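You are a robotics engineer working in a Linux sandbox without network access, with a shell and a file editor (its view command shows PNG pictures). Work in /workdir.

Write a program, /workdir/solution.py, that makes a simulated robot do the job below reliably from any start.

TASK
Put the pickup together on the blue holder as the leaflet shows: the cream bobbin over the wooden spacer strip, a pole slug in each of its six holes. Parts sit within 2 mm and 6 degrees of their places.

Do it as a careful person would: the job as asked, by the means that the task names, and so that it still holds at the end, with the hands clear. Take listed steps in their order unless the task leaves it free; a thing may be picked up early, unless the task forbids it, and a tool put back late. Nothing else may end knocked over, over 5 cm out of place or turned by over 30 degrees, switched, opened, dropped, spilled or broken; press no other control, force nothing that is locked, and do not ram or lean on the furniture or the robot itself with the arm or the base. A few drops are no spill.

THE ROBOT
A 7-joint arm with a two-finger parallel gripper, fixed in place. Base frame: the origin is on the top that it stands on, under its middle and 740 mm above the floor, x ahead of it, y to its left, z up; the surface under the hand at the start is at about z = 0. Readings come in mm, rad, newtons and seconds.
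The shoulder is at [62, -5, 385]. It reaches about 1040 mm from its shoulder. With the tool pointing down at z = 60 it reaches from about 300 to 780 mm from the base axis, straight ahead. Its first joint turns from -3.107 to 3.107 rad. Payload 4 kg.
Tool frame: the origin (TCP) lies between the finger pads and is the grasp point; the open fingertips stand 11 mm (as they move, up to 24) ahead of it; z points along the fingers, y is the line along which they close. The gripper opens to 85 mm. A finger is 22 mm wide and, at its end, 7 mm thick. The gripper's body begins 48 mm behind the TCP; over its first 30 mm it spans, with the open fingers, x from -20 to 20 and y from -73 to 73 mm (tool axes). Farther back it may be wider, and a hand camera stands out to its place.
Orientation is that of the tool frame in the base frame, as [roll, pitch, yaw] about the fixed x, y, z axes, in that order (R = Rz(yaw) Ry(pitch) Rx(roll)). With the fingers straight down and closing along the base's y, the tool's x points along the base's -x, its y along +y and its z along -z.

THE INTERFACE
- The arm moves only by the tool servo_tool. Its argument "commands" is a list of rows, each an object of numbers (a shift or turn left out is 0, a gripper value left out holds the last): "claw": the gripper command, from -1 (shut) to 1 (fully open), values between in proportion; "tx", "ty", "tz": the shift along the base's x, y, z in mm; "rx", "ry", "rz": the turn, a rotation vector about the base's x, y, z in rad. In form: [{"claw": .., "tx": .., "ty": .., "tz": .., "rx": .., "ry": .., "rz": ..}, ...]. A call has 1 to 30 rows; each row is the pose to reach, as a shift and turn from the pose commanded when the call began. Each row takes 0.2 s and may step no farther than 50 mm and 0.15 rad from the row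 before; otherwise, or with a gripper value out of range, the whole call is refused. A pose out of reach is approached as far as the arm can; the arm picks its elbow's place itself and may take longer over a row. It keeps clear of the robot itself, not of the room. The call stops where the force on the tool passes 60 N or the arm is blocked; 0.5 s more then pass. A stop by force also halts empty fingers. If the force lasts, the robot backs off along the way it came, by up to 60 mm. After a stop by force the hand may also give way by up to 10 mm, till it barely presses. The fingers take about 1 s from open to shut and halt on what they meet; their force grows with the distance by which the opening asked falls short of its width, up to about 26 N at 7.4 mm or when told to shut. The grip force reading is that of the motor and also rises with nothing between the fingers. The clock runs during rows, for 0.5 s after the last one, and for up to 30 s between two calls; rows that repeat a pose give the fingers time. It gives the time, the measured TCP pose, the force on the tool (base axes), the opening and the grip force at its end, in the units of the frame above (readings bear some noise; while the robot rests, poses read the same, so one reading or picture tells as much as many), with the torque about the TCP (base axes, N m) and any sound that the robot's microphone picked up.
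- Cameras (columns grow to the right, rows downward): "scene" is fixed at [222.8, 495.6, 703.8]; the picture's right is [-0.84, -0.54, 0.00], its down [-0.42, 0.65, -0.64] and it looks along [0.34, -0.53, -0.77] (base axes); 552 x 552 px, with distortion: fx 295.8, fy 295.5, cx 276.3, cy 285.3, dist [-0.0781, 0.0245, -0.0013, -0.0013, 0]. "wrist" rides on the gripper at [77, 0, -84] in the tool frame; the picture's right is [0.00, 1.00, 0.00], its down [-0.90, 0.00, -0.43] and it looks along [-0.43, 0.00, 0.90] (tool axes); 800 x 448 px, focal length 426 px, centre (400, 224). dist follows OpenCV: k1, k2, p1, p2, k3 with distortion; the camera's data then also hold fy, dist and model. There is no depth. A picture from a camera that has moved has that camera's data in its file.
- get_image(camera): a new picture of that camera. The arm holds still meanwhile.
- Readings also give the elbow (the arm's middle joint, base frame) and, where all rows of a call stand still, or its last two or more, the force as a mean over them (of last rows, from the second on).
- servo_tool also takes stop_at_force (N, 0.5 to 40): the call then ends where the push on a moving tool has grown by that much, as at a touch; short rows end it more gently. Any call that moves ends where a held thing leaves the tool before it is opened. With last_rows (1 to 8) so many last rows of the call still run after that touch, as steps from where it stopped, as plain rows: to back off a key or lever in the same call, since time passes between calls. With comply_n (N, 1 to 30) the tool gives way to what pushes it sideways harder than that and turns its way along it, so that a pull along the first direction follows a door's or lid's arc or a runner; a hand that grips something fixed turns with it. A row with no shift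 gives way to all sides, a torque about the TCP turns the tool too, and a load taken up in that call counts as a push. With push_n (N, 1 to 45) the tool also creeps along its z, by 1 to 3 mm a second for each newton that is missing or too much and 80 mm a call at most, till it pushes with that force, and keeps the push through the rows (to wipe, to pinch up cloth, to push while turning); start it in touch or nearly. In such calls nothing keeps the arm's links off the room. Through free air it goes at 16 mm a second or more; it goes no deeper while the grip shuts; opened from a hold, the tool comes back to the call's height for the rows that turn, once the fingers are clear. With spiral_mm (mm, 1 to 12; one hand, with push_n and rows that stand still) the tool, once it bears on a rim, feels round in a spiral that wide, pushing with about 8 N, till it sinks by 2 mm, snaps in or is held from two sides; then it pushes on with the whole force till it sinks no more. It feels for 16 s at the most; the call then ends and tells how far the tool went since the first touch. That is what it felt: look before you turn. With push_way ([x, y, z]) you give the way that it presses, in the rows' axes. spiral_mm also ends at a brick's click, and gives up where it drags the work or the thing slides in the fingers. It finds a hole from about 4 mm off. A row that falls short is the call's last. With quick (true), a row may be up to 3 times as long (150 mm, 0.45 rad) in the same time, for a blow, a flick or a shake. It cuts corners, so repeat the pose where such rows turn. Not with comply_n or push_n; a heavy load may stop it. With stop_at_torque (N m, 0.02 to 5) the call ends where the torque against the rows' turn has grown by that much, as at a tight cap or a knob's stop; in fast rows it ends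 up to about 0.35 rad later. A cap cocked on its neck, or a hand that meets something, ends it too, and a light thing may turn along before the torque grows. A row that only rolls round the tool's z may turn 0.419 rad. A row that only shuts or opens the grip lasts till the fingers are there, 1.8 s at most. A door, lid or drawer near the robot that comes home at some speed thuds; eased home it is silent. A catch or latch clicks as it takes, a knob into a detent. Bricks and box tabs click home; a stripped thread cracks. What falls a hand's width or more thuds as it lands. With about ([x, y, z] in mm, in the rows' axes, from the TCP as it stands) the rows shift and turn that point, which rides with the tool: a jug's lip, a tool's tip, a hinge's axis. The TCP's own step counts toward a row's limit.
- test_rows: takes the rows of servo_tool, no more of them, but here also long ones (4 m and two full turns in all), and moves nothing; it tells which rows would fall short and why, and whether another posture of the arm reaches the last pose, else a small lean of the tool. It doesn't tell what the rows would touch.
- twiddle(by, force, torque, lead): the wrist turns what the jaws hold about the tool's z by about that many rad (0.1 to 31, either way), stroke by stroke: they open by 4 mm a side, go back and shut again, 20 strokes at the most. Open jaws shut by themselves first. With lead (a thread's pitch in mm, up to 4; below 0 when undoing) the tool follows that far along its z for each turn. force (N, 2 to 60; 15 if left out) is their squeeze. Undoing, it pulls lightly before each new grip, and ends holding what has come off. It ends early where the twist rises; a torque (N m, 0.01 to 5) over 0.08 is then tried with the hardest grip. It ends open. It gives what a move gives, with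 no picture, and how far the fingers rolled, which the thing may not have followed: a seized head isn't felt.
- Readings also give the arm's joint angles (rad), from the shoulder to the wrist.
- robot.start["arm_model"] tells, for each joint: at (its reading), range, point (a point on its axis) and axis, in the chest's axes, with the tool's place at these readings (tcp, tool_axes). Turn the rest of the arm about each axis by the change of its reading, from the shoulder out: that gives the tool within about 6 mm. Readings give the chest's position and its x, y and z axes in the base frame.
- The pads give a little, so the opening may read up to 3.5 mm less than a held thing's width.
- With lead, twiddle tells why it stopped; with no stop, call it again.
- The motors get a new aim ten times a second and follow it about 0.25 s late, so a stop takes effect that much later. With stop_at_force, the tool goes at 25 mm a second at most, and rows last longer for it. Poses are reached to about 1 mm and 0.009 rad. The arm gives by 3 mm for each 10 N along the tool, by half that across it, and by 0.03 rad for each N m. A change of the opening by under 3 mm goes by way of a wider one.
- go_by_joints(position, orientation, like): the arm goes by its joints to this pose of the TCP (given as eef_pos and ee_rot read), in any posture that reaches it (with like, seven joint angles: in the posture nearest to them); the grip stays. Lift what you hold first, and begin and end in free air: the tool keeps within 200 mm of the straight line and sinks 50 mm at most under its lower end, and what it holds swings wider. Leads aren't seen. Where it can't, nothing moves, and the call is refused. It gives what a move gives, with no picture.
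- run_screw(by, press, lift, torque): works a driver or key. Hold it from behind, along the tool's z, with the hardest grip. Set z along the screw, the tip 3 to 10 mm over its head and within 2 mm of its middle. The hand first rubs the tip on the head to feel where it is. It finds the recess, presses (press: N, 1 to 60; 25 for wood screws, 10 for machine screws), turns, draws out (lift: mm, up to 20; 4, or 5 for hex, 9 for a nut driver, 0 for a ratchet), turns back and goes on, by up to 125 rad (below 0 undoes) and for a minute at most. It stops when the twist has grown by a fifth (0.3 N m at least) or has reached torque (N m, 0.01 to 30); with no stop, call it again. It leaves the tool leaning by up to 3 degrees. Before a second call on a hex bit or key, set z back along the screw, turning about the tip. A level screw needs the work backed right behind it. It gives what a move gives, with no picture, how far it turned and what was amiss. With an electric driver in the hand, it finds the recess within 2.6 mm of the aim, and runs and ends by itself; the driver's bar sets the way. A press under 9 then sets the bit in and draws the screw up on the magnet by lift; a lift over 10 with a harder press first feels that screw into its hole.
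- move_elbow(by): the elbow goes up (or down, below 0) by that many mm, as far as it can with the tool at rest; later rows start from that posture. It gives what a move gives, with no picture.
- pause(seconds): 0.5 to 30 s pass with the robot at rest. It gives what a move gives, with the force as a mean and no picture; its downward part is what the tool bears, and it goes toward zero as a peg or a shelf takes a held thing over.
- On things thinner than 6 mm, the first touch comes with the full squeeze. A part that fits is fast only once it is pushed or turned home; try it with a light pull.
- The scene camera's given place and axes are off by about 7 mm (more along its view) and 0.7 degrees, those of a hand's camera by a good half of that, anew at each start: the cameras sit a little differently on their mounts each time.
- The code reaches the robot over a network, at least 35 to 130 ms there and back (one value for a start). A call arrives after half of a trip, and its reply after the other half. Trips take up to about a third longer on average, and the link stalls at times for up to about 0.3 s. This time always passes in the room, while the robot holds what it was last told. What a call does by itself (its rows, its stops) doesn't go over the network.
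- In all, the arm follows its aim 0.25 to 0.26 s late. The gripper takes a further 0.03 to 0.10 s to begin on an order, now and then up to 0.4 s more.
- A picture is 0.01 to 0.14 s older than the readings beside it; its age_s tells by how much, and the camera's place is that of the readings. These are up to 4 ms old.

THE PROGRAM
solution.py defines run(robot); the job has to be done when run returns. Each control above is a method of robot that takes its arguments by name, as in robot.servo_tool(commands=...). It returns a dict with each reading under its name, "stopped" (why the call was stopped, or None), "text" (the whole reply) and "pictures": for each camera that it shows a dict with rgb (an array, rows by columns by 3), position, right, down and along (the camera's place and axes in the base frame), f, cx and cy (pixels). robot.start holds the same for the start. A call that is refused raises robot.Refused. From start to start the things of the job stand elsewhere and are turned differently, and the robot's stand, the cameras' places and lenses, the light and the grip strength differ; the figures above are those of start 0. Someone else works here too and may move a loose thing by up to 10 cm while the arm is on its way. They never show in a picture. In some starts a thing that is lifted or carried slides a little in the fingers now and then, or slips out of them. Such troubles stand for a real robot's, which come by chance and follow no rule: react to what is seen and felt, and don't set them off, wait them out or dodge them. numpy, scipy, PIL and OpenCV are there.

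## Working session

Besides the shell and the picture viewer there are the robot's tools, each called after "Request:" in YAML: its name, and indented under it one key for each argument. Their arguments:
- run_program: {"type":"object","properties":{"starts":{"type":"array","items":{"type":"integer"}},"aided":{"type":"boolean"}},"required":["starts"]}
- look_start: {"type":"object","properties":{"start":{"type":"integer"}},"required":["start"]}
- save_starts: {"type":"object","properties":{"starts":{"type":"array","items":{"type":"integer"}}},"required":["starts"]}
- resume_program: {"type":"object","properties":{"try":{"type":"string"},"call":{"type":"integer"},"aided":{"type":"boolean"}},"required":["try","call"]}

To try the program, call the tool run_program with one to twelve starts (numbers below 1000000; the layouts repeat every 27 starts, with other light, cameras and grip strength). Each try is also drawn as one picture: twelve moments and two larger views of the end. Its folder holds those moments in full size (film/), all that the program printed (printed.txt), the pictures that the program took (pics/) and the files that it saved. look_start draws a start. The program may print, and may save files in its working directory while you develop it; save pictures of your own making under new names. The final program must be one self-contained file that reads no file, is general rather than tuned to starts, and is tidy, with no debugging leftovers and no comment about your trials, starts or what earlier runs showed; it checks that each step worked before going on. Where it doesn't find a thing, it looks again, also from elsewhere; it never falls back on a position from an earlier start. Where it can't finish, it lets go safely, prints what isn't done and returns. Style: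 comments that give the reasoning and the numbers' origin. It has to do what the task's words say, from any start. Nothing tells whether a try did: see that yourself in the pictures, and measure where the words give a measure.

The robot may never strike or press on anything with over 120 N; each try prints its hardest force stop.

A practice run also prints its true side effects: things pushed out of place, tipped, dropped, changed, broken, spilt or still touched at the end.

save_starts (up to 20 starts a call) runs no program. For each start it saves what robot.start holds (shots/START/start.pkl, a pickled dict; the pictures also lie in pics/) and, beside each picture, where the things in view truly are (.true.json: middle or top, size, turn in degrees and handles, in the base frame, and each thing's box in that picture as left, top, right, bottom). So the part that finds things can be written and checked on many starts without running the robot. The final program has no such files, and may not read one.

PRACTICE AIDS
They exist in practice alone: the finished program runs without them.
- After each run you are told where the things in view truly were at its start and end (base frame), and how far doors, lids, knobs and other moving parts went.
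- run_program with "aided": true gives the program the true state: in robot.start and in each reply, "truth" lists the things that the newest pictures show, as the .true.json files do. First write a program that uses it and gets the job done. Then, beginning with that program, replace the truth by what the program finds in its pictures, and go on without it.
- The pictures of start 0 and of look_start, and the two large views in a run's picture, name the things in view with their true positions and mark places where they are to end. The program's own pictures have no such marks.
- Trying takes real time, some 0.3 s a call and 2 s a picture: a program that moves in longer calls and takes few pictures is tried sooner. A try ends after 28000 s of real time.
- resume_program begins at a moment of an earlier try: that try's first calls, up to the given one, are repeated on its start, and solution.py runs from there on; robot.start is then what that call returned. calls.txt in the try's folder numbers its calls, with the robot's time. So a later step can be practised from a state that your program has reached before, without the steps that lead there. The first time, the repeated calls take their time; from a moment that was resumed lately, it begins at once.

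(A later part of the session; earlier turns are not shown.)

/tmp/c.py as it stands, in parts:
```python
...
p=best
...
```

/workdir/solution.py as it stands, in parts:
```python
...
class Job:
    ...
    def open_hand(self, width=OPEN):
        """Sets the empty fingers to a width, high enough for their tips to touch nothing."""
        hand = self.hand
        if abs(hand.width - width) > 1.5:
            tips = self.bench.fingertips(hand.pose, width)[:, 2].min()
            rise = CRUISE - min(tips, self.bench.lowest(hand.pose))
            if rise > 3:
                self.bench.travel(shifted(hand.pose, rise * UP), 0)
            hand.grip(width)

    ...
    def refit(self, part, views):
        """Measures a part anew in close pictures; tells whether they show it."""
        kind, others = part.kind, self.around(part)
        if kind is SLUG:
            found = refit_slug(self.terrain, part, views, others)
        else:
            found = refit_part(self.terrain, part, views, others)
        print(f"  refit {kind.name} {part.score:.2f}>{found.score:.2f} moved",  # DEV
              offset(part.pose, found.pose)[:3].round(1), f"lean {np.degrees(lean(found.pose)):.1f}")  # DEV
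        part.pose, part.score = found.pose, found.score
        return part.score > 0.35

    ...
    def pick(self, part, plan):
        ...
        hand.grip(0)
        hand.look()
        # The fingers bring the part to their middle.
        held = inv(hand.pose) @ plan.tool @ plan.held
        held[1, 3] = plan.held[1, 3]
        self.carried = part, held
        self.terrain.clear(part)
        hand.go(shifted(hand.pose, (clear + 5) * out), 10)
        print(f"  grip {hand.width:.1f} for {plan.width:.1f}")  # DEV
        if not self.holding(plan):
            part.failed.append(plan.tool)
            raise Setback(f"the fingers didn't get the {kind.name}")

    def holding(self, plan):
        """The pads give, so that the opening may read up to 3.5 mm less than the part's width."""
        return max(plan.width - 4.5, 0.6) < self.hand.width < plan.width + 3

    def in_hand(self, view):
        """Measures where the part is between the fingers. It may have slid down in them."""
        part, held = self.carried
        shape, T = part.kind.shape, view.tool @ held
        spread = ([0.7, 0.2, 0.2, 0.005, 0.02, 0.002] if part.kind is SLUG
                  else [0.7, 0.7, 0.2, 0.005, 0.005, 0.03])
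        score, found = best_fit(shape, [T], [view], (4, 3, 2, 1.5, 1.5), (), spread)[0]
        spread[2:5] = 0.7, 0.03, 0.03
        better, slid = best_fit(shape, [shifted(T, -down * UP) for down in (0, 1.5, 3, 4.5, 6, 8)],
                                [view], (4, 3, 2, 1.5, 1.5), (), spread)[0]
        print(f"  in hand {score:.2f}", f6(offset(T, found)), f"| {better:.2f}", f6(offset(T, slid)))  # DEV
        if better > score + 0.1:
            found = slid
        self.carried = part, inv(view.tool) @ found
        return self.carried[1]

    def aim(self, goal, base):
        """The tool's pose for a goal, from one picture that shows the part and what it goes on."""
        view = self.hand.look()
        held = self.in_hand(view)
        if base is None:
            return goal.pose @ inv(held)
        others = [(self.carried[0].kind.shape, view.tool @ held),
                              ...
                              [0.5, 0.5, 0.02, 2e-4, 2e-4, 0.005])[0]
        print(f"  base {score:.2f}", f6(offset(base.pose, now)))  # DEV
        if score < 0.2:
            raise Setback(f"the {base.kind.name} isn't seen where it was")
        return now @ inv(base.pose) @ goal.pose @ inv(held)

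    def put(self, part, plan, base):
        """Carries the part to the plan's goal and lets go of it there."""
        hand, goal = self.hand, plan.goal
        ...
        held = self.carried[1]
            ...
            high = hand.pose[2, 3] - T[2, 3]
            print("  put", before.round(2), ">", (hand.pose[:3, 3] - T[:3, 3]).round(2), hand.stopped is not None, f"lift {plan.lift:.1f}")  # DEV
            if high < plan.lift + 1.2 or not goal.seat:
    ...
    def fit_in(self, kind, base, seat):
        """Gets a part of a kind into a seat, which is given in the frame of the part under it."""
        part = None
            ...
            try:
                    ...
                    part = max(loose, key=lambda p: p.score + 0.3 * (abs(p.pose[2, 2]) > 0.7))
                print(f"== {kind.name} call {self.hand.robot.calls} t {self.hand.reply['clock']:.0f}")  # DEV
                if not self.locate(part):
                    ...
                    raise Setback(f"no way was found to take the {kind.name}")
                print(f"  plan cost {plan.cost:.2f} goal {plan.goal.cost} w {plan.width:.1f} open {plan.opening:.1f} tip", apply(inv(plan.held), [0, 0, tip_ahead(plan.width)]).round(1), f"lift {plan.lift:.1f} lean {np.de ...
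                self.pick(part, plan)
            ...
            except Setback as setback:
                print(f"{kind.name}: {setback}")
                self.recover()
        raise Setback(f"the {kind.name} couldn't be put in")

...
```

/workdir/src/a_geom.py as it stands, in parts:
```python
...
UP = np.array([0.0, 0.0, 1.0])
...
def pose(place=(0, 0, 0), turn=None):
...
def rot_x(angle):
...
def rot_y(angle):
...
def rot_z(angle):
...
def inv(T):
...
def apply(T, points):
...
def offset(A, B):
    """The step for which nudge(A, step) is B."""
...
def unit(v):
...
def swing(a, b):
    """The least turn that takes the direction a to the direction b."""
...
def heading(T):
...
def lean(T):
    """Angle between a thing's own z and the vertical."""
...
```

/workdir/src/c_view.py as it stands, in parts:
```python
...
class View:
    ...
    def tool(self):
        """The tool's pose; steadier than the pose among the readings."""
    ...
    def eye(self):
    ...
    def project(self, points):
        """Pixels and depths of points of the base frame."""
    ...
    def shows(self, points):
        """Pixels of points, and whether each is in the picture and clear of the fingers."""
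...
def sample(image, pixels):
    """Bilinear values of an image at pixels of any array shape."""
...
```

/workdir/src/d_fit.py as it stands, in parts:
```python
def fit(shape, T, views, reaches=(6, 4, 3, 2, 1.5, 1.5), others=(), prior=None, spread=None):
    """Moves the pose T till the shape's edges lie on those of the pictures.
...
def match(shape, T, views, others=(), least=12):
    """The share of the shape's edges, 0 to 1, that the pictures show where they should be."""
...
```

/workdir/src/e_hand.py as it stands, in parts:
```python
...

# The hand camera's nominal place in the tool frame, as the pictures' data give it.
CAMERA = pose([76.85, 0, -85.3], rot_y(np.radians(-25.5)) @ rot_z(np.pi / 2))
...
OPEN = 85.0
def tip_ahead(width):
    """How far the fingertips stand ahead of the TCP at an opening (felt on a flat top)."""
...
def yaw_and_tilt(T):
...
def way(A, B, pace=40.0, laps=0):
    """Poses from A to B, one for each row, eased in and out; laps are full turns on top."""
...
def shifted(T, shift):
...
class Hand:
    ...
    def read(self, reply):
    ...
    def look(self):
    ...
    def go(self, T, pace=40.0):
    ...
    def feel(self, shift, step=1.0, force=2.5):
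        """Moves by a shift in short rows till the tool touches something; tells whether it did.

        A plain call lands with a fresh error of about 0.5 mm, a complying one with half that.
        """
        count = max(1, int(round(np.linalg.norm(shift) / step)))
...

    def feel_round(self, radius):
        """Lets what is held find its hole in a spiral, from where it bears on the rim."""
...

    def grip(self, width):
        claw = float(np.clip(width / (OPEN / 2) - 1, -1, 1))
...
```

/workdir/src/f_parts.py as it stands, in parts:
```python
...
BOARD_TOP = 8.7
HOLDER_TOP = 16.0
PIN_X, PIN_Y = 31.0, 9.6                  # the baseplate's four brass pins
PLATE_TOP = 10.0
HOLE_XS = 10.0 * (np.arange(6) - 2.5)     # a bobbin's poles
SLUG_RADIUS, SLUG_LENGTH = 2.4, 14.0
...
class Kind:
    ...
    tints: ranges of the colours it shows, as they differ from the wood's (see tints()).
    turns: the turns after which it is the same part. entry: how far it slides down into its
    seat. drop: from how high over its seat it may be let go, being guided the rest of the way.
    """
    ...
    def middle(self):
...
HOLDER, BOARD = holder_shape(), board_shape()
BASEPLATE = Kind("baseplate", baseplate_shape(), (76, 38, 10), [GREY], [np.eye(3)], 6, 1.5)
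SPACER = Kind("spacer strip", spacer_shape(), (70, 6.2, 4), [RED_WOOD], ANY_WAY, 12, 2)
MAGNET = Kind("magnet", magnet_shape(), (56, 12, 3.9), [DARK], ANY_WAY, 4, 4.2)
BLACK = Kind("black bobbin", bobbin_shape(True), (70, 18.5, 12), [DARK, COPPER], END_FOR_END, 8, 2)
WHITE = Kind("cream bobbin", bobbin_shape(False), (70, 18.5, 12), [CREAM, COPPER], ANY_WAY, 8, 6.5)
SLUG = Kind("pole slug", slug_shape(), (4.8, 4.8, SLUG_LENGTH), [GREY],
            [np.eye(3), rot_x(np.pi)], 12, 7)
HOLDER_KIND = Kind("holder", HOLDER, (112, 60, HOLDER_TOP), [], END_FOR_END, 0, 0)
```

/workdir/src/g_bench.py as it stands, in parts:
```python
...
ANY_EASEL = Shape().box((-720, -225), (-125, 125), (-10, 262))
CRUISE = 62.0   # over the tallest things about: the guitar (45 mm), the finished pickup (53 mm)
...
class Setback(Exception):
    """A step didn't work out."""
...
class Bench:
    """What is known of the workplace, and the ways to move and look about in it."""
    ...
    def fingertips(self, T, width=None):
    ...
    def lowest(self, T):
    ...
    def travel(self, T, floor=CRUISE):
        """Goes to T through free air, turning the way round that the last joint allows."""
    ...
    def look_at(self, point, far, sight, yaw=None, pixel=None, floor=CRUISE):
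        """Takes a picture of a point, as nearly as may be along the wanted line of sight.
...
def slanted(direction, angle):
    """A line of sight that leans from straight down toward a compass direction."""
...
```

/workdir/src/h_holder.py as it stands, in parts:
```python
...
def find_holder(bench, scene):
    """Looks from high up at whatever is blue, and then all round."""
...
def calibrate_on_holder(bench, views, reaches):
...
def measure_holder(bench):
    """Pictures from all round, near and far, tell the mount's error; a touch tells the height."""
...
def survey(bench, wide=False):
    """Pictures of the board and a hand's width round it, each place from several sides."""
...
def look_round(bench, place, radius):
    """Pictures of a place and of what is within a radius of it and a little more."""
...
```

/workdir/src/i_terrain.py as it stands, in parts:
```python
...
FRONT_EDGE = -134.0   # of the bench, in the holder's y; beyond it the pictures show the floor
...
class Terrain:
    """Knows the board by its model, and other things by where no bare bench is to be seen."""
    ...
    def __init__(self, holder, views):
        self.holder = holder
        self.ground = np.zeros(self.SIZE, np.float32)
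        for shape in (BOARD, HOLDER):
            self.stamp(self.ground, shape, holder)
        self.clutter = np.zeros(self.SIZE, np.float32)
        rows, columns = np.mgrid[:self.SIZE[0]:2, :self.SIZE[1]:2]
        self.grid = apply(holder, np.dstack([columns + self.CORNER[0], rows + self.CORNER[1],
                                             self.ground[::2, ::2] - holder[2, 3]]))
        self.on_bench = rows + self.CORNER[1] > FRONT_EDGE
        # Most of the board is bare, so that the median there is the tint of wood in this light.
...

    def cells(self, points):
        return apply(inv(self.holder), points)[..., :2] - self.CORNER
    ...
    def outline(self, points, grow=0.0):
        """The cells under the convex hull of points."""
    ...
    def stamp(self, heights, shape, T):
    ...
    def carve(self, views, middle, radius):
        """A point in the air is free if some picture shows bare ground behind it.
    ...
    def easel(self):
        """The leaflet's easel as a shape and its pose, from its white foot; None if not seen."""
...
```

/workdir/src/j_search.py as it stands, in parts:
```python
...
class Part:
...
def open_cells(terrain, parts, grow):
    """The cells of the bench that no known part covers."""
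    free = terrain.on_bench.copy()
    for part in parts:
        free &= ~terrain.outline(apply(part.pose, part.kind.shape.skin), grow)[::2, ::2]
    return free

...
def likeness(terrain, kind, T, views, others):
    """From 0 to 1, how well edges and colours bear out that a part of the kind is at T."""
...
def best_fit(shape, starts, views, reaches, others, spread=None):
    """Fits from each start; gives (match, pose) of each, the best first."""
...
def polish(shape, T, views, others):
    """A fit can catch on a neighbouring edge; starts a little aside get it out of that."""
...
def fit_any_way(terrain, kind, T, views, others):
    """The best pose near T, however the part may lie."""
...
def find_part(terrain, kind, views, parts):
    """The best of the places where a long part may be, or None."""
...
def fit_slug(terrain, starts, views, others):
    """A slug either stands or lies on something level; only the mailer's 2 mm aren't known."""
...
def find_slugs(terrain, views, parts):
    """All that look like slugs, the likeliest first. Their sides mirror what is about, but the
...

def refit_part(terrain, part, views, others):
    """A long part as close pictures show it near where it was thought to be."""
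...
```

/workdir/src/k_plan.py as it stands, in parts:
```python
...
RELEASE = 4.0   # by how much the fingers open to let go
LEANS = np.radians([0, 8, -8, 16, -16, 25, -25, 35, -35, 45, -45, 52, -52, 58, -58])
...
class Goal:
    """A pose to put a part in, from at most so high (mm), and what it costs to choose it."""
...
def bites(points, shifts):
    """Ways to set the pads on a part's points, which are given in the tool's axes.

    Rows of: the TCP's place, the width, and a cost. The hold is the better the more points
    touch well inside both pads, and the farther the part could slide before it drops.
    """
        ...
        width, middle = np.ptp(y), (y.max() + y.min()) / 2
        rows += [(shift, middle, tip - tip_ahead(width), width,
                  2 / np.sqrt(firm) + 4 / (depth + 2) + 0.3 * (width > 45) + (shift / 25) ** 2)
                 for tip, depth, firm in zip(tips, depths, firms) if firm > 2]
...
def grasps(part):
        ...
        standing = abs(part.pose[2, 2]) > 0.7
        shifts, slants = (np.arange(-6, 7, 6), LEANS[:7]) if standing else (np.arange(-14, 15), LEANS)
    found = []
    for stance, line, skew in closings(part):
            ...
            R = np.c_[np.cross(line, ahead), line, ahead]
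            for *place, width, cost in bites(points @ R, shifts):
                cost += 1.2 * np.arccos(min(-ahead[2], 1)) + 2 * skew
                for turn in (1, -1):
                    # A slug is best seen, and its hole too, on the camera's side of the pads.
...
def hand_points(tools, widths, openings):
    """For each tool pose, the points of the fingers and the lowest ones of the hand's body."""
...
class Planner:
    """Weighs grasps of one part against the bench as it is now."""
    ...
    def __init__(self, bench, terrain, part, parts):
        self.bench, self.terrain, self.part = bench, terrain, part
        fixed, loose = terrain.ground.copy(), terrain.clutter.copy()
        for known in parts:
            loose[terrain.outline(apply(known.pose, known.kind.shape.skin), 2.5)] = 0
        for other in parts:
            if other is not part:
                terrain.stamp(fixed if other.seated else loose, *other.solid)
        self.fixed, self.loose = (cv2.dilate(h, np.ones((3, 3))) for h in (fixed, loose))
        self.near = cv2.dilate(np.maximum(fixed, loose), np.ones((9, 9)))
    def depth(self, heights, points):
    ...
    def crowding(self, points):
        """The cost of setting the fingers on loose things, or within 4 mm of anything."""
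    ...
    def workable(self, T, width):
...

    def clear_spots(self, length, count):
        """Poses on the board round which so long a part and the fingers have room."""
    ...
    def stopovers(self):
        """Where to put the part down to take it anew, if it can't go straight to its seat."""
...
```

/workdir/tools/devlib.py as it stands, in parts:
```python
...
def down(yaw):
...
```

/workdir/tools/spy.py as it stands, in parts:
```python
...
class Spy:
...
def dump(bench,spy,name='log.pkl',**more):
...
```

```bash
cd /workdir; cp -r src /tmp/src_v022; python3 - <<'E'
import re
def sub(f,a,b,n=1):
    s=open(f).read(); assert s.count(a)>=1,(f,a); open(f,'w').write(s.replace(a,b,n))
f='src/e_hand.py'
s=open(f).read()
i=s.index('    def feel_round'); j=s.index('    def grip(')
s=s[:i]+'''    def rub(self, shift, force=4.0):
        """Draws the tool along by a level shift while it presses down."""
        count = int(np.linalg.norm(shift) / 1.5) + 1
        shares = np.r_[0, 0, np.arange(1, count + 1) / count, 1, 1, 1]
        self.read(self.robot.servo_tool(
            commands=self.rows([shifted(self.pose, share * shift) for share in shares]),
            push_n=force))

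'''+s[j:]
s=s.replace('''        A plain call lands with a fresh error of about 0.5 mm, a complying one with half that.
''','''        A plain call draws a fresh offset of about 0.5 mm; a complying one keeps the last.
''')
open(f,'w').write(s)
f='src/f_parts.py'
sub(f,'''turns: the turns after which it is the same part. entry: how far it slides down into its
    seat. drop: from how high over its seat it may be let go, being guided the rest of the way.''',
'''turns: the turns after which it is the same part. entry: how high over its seat it first can
    catch on something. drop: from how high it may be let go, being guided the rest of the way.''')
sub(f,'[np.eye(3)], 6, 1.5)','[np.eye(3)], 6, 3)')
sub(f,'ANY_WAY, 12, 2)','ANY_WAY, 12, 6)')
sub(f,'ANY_WAY, 4, 4.2)','ANY_WAY, 4, 2.9)')
sub(f,'END_FOR_END, 8, 2)','END_FOR_END, 8, 4)')
sub(f,'ANY_WAY, 8, 6.5)','ANY_WAY, 12, 6.5)')
sub(f,'rot_x(np.pi)], 12, 7)','rot_x(np.pi)], 12, 8.5)')
f='src/i_terrain.py'
sub(f,'''        self.ground = np.zeros(self.SIZE, np.float32)
        for shape in (BOARD, HOLDER):
            self.stamp(self.ground, shape, holder)
        self.clutter = np.zeros(self.SIZE, np.float32)
        rows, columns = np.mgrid[:self.SIZE[0]:2, :self.SIZE[1]:2]
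        self.grid = apply(holder, np.dstack([columns + self.CORNER[0], rows + self.CORNER[1],
                                             self.ground[::2, ::2] - holder[2, 3]]))
''','''        self.ground, self.clutter = np.zeros((2, *self.SIZE), np.float32)
        rows, columns = np.mgrid[:self.SIZE[0]:2, :self.SIZE[1]:2]
        self.grid = apply(holder, np.dstack([columns, rows, 0 * rows]) + [*self.CORNER, 0])
        self.build_ground([])
''')
sub(f,'''    def cells(self, points):''','''    def build_ground(self, parts):
        """The ground is what is fixed: bench, board, holder and the parts seated on it."""
        self.ground[:] = 0
        for solid in [(BOARD, self.holder), (HOLDER, self.holder)] + [
                part.solid for part in parts if part.seated]:
            self.stamp(self.ground, *solid)
        self.grid[..., 2] = self.ground[::2, ::2]

    def gap_under(self, shape, T):
        """How far a level thing's underside is over the ground that would bear it."""
        points = apply(T, shape.skin)
        points = points[points[:, 2] < points[:, 2].min() + 0.5]
        return points[:, 2].min() - np.percentile(self.read(self.ground, points), 90)

    def cells(self, points):''')
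f='src/j_search.py'
sub(f,'''    """The cells of the bench that no known part covers."""
    free = terrain.on_bench.copy()
    for part in parts:
        free &= ~terrain.outline(apply(part.pose, part.kind.shape.skin), grow)[::2, ::2]
''','''    """The cells of the bench that no known loose part covers."""
    free = terrain.on_bench.copy()
    for part in parts:
        if not part.seated:
            free &= ~terrain.outline(apply(part.pose, part.kind.shape.skin), grow)[::2, ::2]
''')
s=open(f).read()
i=s.index('def refit_part')
s=s[:i]+'''def bedded(terrain, shape, T, views, others):
    """A level pose set down on the ground, if it is near it.

    The shadow at a part's foot hides its lowest edges, so that it seems up to 1 mm too high.
    """
    gap = terrain.gap_under(shape, T)
    if abs(gap) > 1.6:
        return T
    upright = np.abs(T[2, :3]) > 0.7
    return fit(shape, shifted(T, -gap * UP), views, (2, 1.5, 1.5), others,
               spread=np.r_[np.where(upright, 0.01, 2), np.where(upright, 0.1, 1e-4)])


def refit_part(terrain, part, views, others):
    """A long part as close pictures show it near where it was thought to be."""
    kind, shape = part.kind, part.kind.shape
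    score, T = best_fit(shape, [part.pose], views, (6, 4, 3, 2, 1.5, 1.5), others)[0]
    if score < 0.62:
        T = polish(shape, T, views, others)
    if match(shape, T, views, others) < 0.45:
        R = rot_z(heading(part.pose))
        any_way = fit_any_way(terrain, kind, pose(part.middle - kind.middle, R), views, others)
        T = max(T, any_way, key=lambda found: match(shape, found, views, others))
    # Shadows make a thin part seem to lean a little. Lying level is the likelier, if it fits.
    face = np.abs(T[2, :3]).argmax()
    R = swing(T[:3, face] * np.sign(T[2, face]), UP) @ T[:3, :3]
    spread = np.r_[5, 5, 5, np.where(np.arange(3) == face, 0.5, 1e-4)]
    score, level = best_fit(shape, [pose(apply(T, kind.middle) - R @ kind.middle, R)], views,
                            (3, 2, 1.5, 1.5), others, spread)[0]
    found = Part(kind, T, likeness(terrain, kind, T, views, others))
    if score > match(shape, T, views, others) - 0.05:
        found.pose = bedded(terrain, shape, level, views, others)
    return found


def refit_slug(terrain, part, views, others):
    """A slug as close pictures show it near where it was thought to be."""
    T = part.pose @ SLUG.turns[int(part.pose[2, 2] < -0.7)]
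    if T[2, 2] > 0.7:
        starts = [pose(T[:3, 3] + rise * UP) for rise in (0, -2, 2, 4, 6, 9, 12)]
    else:
        starts = [pose(part.middle - R @ SLUG.middle, R) for R in
                  [rot_z(np.arctan2(T[1, 2], T[0, 2]) + turn) @ rot_y(np.pi / 2)
                   for turn in (0, 0.3, -0.3)]]
    found = fit_slug(terrain, starts, views, others)
    found.pose = bedded(terrain, SLUG.shape, found.pose, views, others)
    return found


def filled(views, T):
    """Whether there is a slug in the cream bobbin's hole at T.

    An empty hole has at most 0.3 of the flange's brightness, a slug's top at least 0.5.
    """
    top = apply(T, [(x, y, SLUG_LENGTH) for x in (-0.8, 0.8) for y in (-0.8, 0.8)])
    flange = apply(T, [(x, y, 12) for x in (-3, 0, 3) for y in (-6, 6)])
    ratios = [sample(view.image, view.project(top)[0]).mean()
              / np.median(sample(view.image, view.project(flange)[0]))
              for view in views if view.shows(top)[1].all()]
    return len(ratios) > 0 and np.median(ratios) > 0.42
'''
open(f,'w').write(s)
f='src/k_plan.py'
sub(f,'''        shifts, slants = (np.arange(-6, 7, 6), LEANS[:7]) if standing else (np.arange(-14, 15), LEANS)
''','''        shifts = np.array([-8.5, -6, 0, 6, 8.5]) if standing else np.arange(-14, 15)
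        slants = LEANS[:7] if standing else LEANS
''')
sub(f,'''            for *place, width, cost in bites(points @ R, shifts):
                cost += 1.2 * np.arccos(min(-ahead[2], 1)) + 2 * skew
''','''            for *place, width, depth, cost in bites(points @ R, shifts):
                # Pads that meet a standing slug only at its top can knock it over.
                cost += (1.2 * np.arccos(min(-ahead[2], 1)) + 2 * skew
                         + 0.4 * max(6 - depth, 0) * standing)
''')
sub(f,'''Rows of: the TCP's place, the width, and a cost. The hold is the better the more points
    touch well inside both pads, and the farther the part could slide before it drops.''',
'''Rows of: the TCP's place, the width, the depth, and a cost. The hold is the better the more
    points touch well inside both pads, and the farther the part could slide before it drops.''')
sub(f,"tip - tip_ahead(width), width,\n","tip - tip_ahead(width), width, depth,\n")
sub(f,'''        fixed, loose = terrain.ground.copy(), terrain.clutter.copy()
''','''        fixed, loose = terrain.ground, terrain.clutter.copy()
''')
sub(f,'''            if other is not part:
                terrain.stamp(fixed if other.seated else loose, *other.solid)
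''','''            if other is not part and not other.seated:
                terrain.stamp(loose, *other.solid)
''')
sub(f,'''    def clear_spots(self''','''    def way_out(self):
        """The level shift that takes the part most clear of its neighbours."""
        skin = apply(self.part.pose, self.part.kind.shape.skin)
        heights = np.maximum(self.fixed, self.loose)
        wide = cv2.blur(cv2.dilate(heights, np.ones((15, 15))), (15, 15))
        shifts = [rot_z(k * np.pi / 8) @ [18, 0, 0] for k in range(16)]
        return min(shifts, key=lambda shift: (
            self.depth(wide, skin + shift).clip(0, 6).mean()
            + sum(3 * (self.depth(heights, skin + share * shift) - 1).clip(0, 4).mean()
                  for share in (0.3, 0.6, 1))
            + 9 * (apply(inv(self.terrain.holder), skin + shift)[:, 1].min() < FRONT_EDGE + 20)))

    def press(self, shift):
        """The tool's pose with the shut fingertips on the part's top, to go on by a shift."""
        skin = apply(self.part.pose, self.part.kind.shape.skin)
        top = skin[skin[:, 2] > skin[:, 2].max() - 0.8].mean(0)
        spots = [(x, y, tip_ahead(0)) for x in (0, 4, -4, 8, -8) for y in (0, 2.5, -2.5, 5, -5)]
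        tools = np.array([pose(top - R @ spot, R) for spot in spots
                          for R in map(tool_turn, np.arange(24) * np.pi / 12)])
        points = hand_points(tools, *np.zeros((2, len(tools))))
        costs = np.linalg.norm((tools[:, :3, 3] - top)[:, :2], axis=1) / 10
        for moved in (points, points + shift / 2, points + shift):
            costs += self.crowding(moved) + 3 * (self.depth(self.fixed, moved).max(1) + 1).clip(0)
        return next((tools[k] for k in np.argsort(costs)
                     if costs[k] < 20 and self.workable(tools[k], 0)), None)

    def clear_spots(self''')
E
cat > src/l_job.py <<'E'


# ---------------------------------------------------------------------------------------------
# The job.
# ---------------------------------------------------------------------------------------------

# Where to aim beside a seat, try by try, along the tool's x and y. A part goes in from 0.7 mm
# off; the fingers centre it in y, so that x is the less sure.
PECKS = ((0, 0), (0, 0), (0.7, 0), (-0.7, 0), (0, 0.7), (0, -0.7), (1.4, 0), (-1.4, 0))


class Job:
    def __init__(self, robot):
        self.scene = robot.start["pictures"]["scene"]
        self.bench = Bench(robot)
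        self.hand = self.bench.hand
        self.terrain = None
        self.parts = []
        self.ghosts = []       # what looked like a part from afar, but not from close by
        self.carried = None    # the part in the fingers
        self.held = None       # its pose in the tool's frame
        self.pickup_views = []

    # ----- looking -----

    def explore(self):
        bench = self.bench
        bench.holder = find_holder(bench, self.scene)
        bench.tall.append((ANY_EASEL, bench.holder))
        views = measure_holder(bench) + survey(bench)
        calibrate_on_holder(bench, views, (3, 2, 1.5, 1.5))
        self.terrain = Terrain(bench.holder, views)
        bench.tall[-1] = self.terrain.easel() or bench.tall[-1]
        for kind in (BASEPLATE, BLACK, WHITE, SPACER, MAGNET, SLUG):
            self.take_stock(kind, views)

    def take_stock(self, kind, views):
        """Lists the missing parts of a kind that the views seem to show, and gives them."""
        missing = (6 if kind is SLUG else 1) - sum(part.kind is kind for part in self.parts)
        known = self.parts + [ghost for ghost in self.ghosts if ghost.kind is kind]
        if missing <= 0:
            return []
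        found = (find_slugs(self.terrain, views, known)[:missing] if kind is SLUG
                 else list(filter(None, [find_part(self.terrain, kind, views, known)])))
        self.parts += found
        return found

    def around(self, part):
        return self.terrain.around(part.pose, [p for p in self.parts if p is not part])

    def open_hand(self, width=OPEN):
        """Sets the empty fingers to a width, high enough for their tips to touch nothing."""
        hand = self.hand
        if abs(hand.width - width) > 1.5:
            tips = self.bench.fingertips(hand.pose, width)[:, 2].min()
            rise = CRUISE - min(tips, self.bench.lowest(hand.pose))
            if rise > 3:
                self.bench.travel(shifted(hand.pose, rise * UP), 0)
            hand.grip(width)

    def close_views(self, part):
        """Pictures of a part from above, and aslant from both of its long sides."""
        self.open_hand()
        along = yaw_and_tilt(self.hand.pose)[0]
        if part.kind is not SLUG:
            along = heading(part.pose) + np.pi * (np.cos(heading(part.pose) - along) < 0)
        views = [self.bench.look_at(part.middle, 175, slanted(along + direction, slant))
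                 for direction, slant in ((1.1, 0.5), (0, 0.1), (-1.1, 0.5))]
        return [view for view in views if view]

    def track(self, base, views, others=()):
        """Measures the part that the next one goes on: the pickup has play on its pins."""
        seated = [part for part in self.parts if part.seated]
        others = [*others, *(part.solid for part in seated if part is not base)]
        score, now = best_fit(base.kind.shape, [base.pose], views, (6, 4, 3, 2, 1.5, 1.5), others,
                              [0.7, 0.7, 0.02, 2e-4, 2e-4, 0.01])[0]
        print(f"  base {score:.2f}", f6(offset(base.pose, now)))  # DEV
        if score < 0.2:
            raise Setback(f"the {base.kind.name} isn't seen where it was")
        move = now @ inv(base.pose)
        for part in {base, *seated}:
            part.pose = move @ part.pose
        self.terrain.build_ground(self.parts)

    def locate(self, part, base):
        """Measures a part from close by. If it isn't there, it is struck off the list."""
        views = self.close_views(part)
        if np.linalg.norm((part.middle - base.middle)[:2]) < 40:
            self.track(base, views, [part.solid])
            self.pickup_views = views
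        refit = refit_slug if part.kind is SLUG else refit_part
        found = refit(self.terrain, part, views, self.around(part))
        print(f"  refit {part.kind.name} {part.score:.2f}>{found.score:.2f} moved",  # DEV
              offset(part.pose, found.pose)[:3].round(1), f"lean {np.degrees(lean(found.pose)):.1f}", dev_true(self, found))  # DEV
        # An empty hole's rim has much the same edges as a slug's top.
        hollow = (base.kind is WHITE and abs(found.pose[2, 3] - base.pose[2, 3]) < 2
                  and np.abs(offset(base.pose, found.pose)[:2] / [30, 5]).max() < 1
                  and not filled(views, found.pose))
        if len(views) < 2 or found.score < 0.35 or hollow:
            self.parts.remove(part)
            return False
        part.pose, part.score = found.pose, found.score
        self.terrain.carve(views, part.middle, 75)
        return True

    def search(self, kind, base, place):
        """Looks for a missing part round a place, and then all over the bench."""
        bench = self.bench
        self.open_hand()
        for sweep in (lambda: look_round(bench, place * [1, 1, 0], 70), lambda: survey(bench),
                      lambda: survey(bench, wide=True)):
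            views = sweep()
            self.terrain.carve(views, place, 700)
            for _ in range(3):
                found = self.take_stock(kind, views)
                print("  search", len(views), [(p.middle.round(), round(p.score, 2)) for p in found])  # DEV
                if not found:
                    break
                if self.locate(found[0], base):
                    return found[0]
                self.ghosts.append(found[0])
                self.parts = [part for part in self.parts if part not in found]
        self.ghosts.clear()
        raise Setback("it wasn't found")

    # ----- handling -----

    def steer(self, T, rounds):
        """Brings the tool over T, as the camera's data tell its place; tells of a touch.

        Each call ends with its own scatter of 0.25 mm, so that the misses are averaged rather
        than chased. The arm ignores very short moves; each correction goes with a step down.
        """
        hand = self.hand
        for count in range(1, rounds + 1):
            if count > 1:
                hand.look()
            if hand.feel([*(T[:2, 3] - hand.pose[:2, 3]) / count, -1], 2):
                return True
        return False

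    def sighted(self, part, plan, reaches):
        """Corrects the plan by a picture from between the fingers; tells how well it matches."""
        view = self.hand.look()
        upright = np.abs(part.pose[2, :3]) > 0.7
        spread = np.r_[np.where(upright, 0.05, 0.7), np.where(upright, 0.003, 0.001)]
        score, T = best_fit(part.kind.shape, [part.pose], [view], reaches, self.around(part),
                            spread)[0]
        shift = (apply(T, part.kind.middle) - part.middle) * [1, 1, 0] * (score > 0.3)
        part.pose, plan.tool = shifted(part.pose, shift), shifted(plan.tool, shift)
        print(f"  sighted {score:.2f}", (shift @ plan.tool[:3, :3]).round(2), "tool off", offset(plan.tool, view.tool)[:3].round(2))  # DEV
        return score

    def pick(self, part, plan):
        hand = self.hand
        self.open_hand(plan.opening)
        # The way down lies between the pads, and starts with the tips over the part.
        line = plan.tool[:3, 1]
        out = unit(UP - line[2] * line)
        top = apply(part.pose, part.kind.shape.skin)[:, 2].max()
        clear = (top + 7 - self.bench.fingertips(plan.tool, plan.opening)[:, 2].min()) / out[2]
        self.bench.travel(shifted(plan.tool, clear * out))
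        part.failed.append(plan.tool)
        if self.sighted(part, plan, (3, 2, 1.5, 1.5)) < 0.2:
            raise Setback("it isn't under the fingers")
        if not self.steer(shifted(plan.tool, (clear - 1) * out), 2):
            hand.feel((plan.tool[2, 3] - hand.pose[2, 3]) / out[2] * out, 2)
        self.sighted(part, plan, (2, 1.5))
        if (hand.pose[:3, 3] - plan.tool[:3, 3]) @ out > 1.5:
            hand.go(shifted(hand.pose, clear * out), 15)
            raise Setback("the fingers met something beside it")
        # The fingers bring the part to their middle.
        self.carried, self.held = part, inv(hand.pose) @ plan.tool @ plan.held
        self.held[1, 3] = plan.held[1, 3]
        hand.grip(0)
        self.terrain.clear(part)
        hand.go(shifted(hand.pose, (clear + 5) * out), 10)
        print(f"  grip {hand.width:.1f} for {plan.width:.1f}")  # DEV
        if not self.holding(plan):
            raise Setback("the fingers didn't get it")
        part.failed.pop()

    def holding(self, plan):
        """The pads give, so that the opening may read up to 3.5 mm less than the part's width."""
        return max(plan.width - 4.5, 0.6) < self.hand.width < plan.width + 3

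    def in_hand(self, view):
        """Measures where the part is between the fingers. It may have slid down in them."""
        shape, T = self.carried.kind.shape, view.tool @ self.held
        if self.carried.kind is SLUG:
            # It mirrors its surroundings too much for more; a slide along it does no harm.
            score, found = best_fit(shape, [T], [view], (2, 1.5), (),
                                    [0.15, 0.15, 0.05, 0.005, 0.005, 0.002])[0]
            better = 0  # DEV
            slid = found  # DEV
        else:
            spread = [0.7, 0.7, 0.2, 0.005, 0.005, 0.03]
            score, found = best_fit(shape, [T], [view], (4, 3, 2, 1.5, 1.5), (), spread)[0]
            spread[2:5] = 0.7, 0.03, 0.03
            starts = [shifted(T, -down * UP) for down in (0, 1.5, 3, 4.5, 6, 8)]
            better, slid = best_fit(shape, starts, [view], (4, 3, 2, 1.5, 1.5), (), spread)[0]
            if better > score + 0.1:
                found = slid
        print(f"  in hand {score:.2f}", f6(offset(T, found)), f"| {better:.2f}", f6(offset(T, slid)), dev_true(self, Part(self.carried.kind, found, 0), view.tool))  # DEV
        self.held = inv(view.tool) @ found

    def aim(self, plan, base):
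        """The tool's pose for the goal, from one picture of the part and of what it goes on."""
        if not self.holding(plan):
            raise Setback("it slipped out of the fingers")
        view = self.hand.look()
        self.in_hand(view)
        if plan.goal.seat:
            before = base.pose
            self.track(base, [view], [(self.carried.kind.shape, view.tool @ self.held)])
            plan.goal.pose = base.pose @ inv(before) @ plan.goal.pose
        return plan.goal.pose @ inv(self.held)

    def carry(self, T):
        """Takes the tool to T, with the part that it holds as high as the fingers would go."""
        hand = self.hand
        hanging = apply(hand.pose @ self.held, self.carried.kind.shape.skin)[:, 2].min()
        self.bench.travel(T, CRUISE + max(self.bench.lowest(hand.pose) - hanging, 0))

    def put(self, plan, base):
        """Carries the part to the plan's goal and lets go of it there."""
        hand, goal, kind = self.hand, plan.goal, self.carried.kind
        entry = kind.entry if goal.seat else plan.lift
        self.carry(shifted(goal.pose @ inv(self.held), (entry + 13) * UP))
        T = self.aim(plan, base)
        for peck in PECKS:
            hand.go(shifted(T, (entry + 6) * UP), 10)
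            T = self.aim(plan, base) @ pose([*peck, 0])
            # Down till the part meets its seat, or the fingers its neighbours.
            if not (goal.seat and self.steer(T, 3)):
                hand.feel((T[2, 3] + plan.lift - 1.8 - hand.pose[2, 3]) * UP)
            hand.look()
            high = hand.pose[2, 3] - T[2, 3]
            print("  put", peck, (hand.pose[:3, 3] - T[:3, 3]).round(2), hand.stopped is not None, f"lift {plan.lift:.1f}", hand.reply["wrist_force"])  # DEV
            if high < kind.drop + 0.3 or not goal.seat:
                self.carried.pose = shifted(hand.pose @ self.held, -high * UP)
                return self.let_go()
            # A touch higher up than anything stands shows that the part has slid down.
            if high > entry + 1:
                self.held = inv(hand.pose) @ shifted(hand.pose @ self.held, (entry - high) * UP)
                T = shifted(T, (high - entry) * UP)
            hand.feel(3 * UP, 3, 20)
        raise Setback("it didn't go in")

    def let_go(self):
        hand, line = self.hand, self.hand.pose[:3, 1]
        hand.grip(hand.width + RELEASE)
        self.carried = None
        hand.go(shifted(hand.pose, 25 * unit(UP - line[2] * line)), 8)

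    def drag(self, planner, shift):
        """Presses lightly on a part's top with the shut fingers, and draws it along."""
        hand, T = self.hand, planner.press(shift)
        print("  drag", shift.round(1), T is not None)  # DEV
        if T is None:
            raise Setback("the fingers have no room at it")
        self.open_hand(0)
        self.bench.travel(shifted(T, 7 * UP))
        if hand.feel(-20 * UP):
            hand.rub(shift)
            planner.part.pose = shifted(planner.part.pose, 0.8 * shift)
        hand.go(shifted(hand.pose, 25 * UP), 10)

    def recover(self, plan):
        """After a setback: puts back what is still in the fingers, and gets them clear."""
        hand, part = self.hand, self.carried
        if part and hand.width > 0.6:
            try:
                self.carry(shifted(plan.tool, 12 * UP))
            except Setback as setback:
                print(f"{part.kind.name}: {setback}")
            hand.feel((BOARD_TOP - hand.pose[2, 3]) * UP, 2, 4)
            part.pose = hand.pose @ self.held
            part.failed.append(plan.tool)
        elif part:
            self.parts.remove(part)
        if part:
            self.let_go()
        self.bench.travel(shifted(hand.pose, max(0, CRUISE - self.bench.lowest(hand.pose)) * UP), 0)

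    # ----- the steps -----

    def fit_in(self, kind, base, seat):
        """Gets a part of a kind into a seat, which is given in the frame of the part under it."""
        part, plan, coaxed = None, None, 0
        for _ in range(14):
            try:
                print(f"== {kind.name} call {self.hand.robot.calls} t {self.hand.reply['clock']:.0f}")  # DEV
                part = self.fetch(kind, base, part)
                goal = base.pose @ seat
                miss = self.miss(part, goal)
                if self.sits(part, miss):
                    # It rests on level faces, which tells its height better than the pictures do.
                    part.pose, part.seated = goal @ pose([*miss[:2], 0], rot_z(miss[5])), True
                    self.terrain.build_ground(self.parts)
                    return part
                planner = Planner(self.bench, self.terrain, part, self.parts)
                if np.hypot(*miss[:2]) < 4 and miss[2] < 10 and coaxed < 2:
                    coaxed += 1
                    self.drag(planner, goal[:3, :2] @ -miss[:2])
                    continue
                spins = np.arange(4) * np.pi / 2 if kind is SLUG else [0]
                plan = planner.plan([Goal(goal @ pose(turn=rot_z(spin)) @ turn, kind.drop, seat=True)
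                                     for turn in kind.turns for spin in spins]
                                    + planner.stopovers())
                if plan is None:
                    self.drag(planner, planner.way_out())
                    continue
                print(f"  plan cost {plan.cost:.2f} goal {plan.goal.cost} w {plan.width:.1f} open {plan.opening:.1f} tip", apply(inv(plan.held), [0, 0, tip_ahead(plan.width)]).round(1), f"lift {plan.lift:.1f} lean {np.degrees(np.arccos(min(1, -plan.tool[2, 2]))):.0f}")  # DEV
                self.pick(part, plan)
                self.put(plan, base)
                coaxed = 0
            except Setback as setback:
                print(f"{kind.name}: {setback}")
                self.recover(plan)
        raise Setback(f"the {kind.name} couldn't be put in")

    def fetch(self, kind, base, last):
        """A loose part of the kind, newly measured: the one last handled, if it is there."""
        loose = [part for part in self.parts if part.kind is kind and not part.seated]
        if last and last not in loose:
            return self.search(kind, base, self.hand.pose[:3, 3])
        if not loose:
            return self.search(kind, base, base.middle)
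        part = last or max(loose, key=lambda p: p.score + 0.3 * (abs(p.pose[2, 2]) > 0.7))
        return part if self.locate(part, base) else self.search(kind, base, part.middle)

    def miss(self, part, goal):
        """The step from a seat to the part, whichever way round it lies."""
        T = min((part.pose @ turn for turn in part.kind.turns),
                key=lambda T: lean(T) if part.kind is SLUG else np.linalg.norm(offset(goal, T)[3:]))
        if part.kind is SLUG:
            T = pose(T[:3, 3], swing(UP, T[:3, 2]) @ goal[:3, :3])
        if np.linalg.norm(offset(goal, T)[:3]) < 15: print("  miss", f6(offset(goal, T)))  # DEV
        return offset(goal, T)

    def sits(self, part, miss):
        """Whether a part is in its seat, within the task's 2 mm and 6 degrees.

        Lying on an end stop would pitch the magnet by 0.05 rad, and on a neighbour roll it by
        0.3 rad; its roll reads up to 0.09 rad where there is none.
        """
        roll = 0.17 if part.kind in (MAGNET, SPACER) else 0.07
        return np.hypot(*miss[:2]) < 1.8 and (np.abs(miss[2:]) < [1.5, roll, 0.03, 0.07]).all()

    def build(self):
        self.explore()
        print([(p.kind.name, round(float(p.score), 2)) for p in self.parts])  # DEV
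        holder = Part(HOLDER_KIND, self.bench.holder, 1)
        plate = self.fit_in(BASEPLATE, holder, pose([0, 0, HOLDER_TOP]))
        spacer = self.fit_in(SPACER, plate, pose([0, PIN_Y, PLATE_TOP]))
        slot = (offset(plate.pose, spacer.pose)[1] - PIN_Y - 0.1) / 2
        self.fit_in(MAGNET, plate, pose([0, slot, PLATE_TOP]))
        self.fit_in(BLACK, plate, pose([0, -PIN_Y, PLATE_TOP + 4]))
        cream = self.fit_in(WHITE, plate, pose([0, PIN_Y, PLATE_TOP + 4]))
        for x in HOLE_XS:
            self.fit_in(SLUG, cream, pose([x, 0, 0]))
E
cat > tools/dev_run.py <<'E'

def f6(o): return f'{o[:3].round(2)} {np.degrees(o[3:]).round(1)}'
NAMES={'baseplate':('pickup baseplate',11),'spacer strip':('spacer strip',2),'magnet':('bar magnet',2),'black bobbin':('black bobbin',6.5),'cream bobbin':('cream bobbin',6),'pole slug':('pole slug',7)}
def dev_true(job,part,frame=np.eye(4)):
    name,z=NAMES[part.kind.name]; c=apply(part.pose,[0,0,z])
    L=[t for t in getattr(job.hand.robot,'now',[]) if t['name']==name]
    if not L: return 'T:none'
    t=min(L,key=lambda t:np.linalg.norm(t['centre']-c))
    return f"T:{((t['centre']-c)@frame[:3,:3]).round(1)} tilt {t['tilt']}"
def run(robot):
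    robot=Spy(robot); job=Job(robot); t=time.time()
    out=open('out.txt','w')
    import builtins
    def pr(*a,**k):
        builtins.print(*a,file=out,flush=True)
        if a and not str(a[0]).startswith((' ','=','[')): builtins.print(*a)
    globals()['print']=pr
    try:
        job.build(); print('DONE',round(time.time()-t),'cpu',round(time.process_time()))
    except Exception: print(traceback.format_exc()[-600:])
    finally: dump(job.bench,robot)
E
tools/mk.sh tools/spy.py tools/dev_run.py; python3 /tmp/c.py | tail -4
```

```text
150 0.67 [505.39 296.21   2.4 ] [-0.73  0.69  0.  ]
24 [4.44 4.61 5.2  5.2  5.52 5.58 5.58 5.61 5.62 5.62] 2.4805727005004883
4.8 52.0 True; 56
(np.float64(8.351998539831003), 3, np.float64(4.799999999990458), np.float64(0.0)) 4.930779695510864
```

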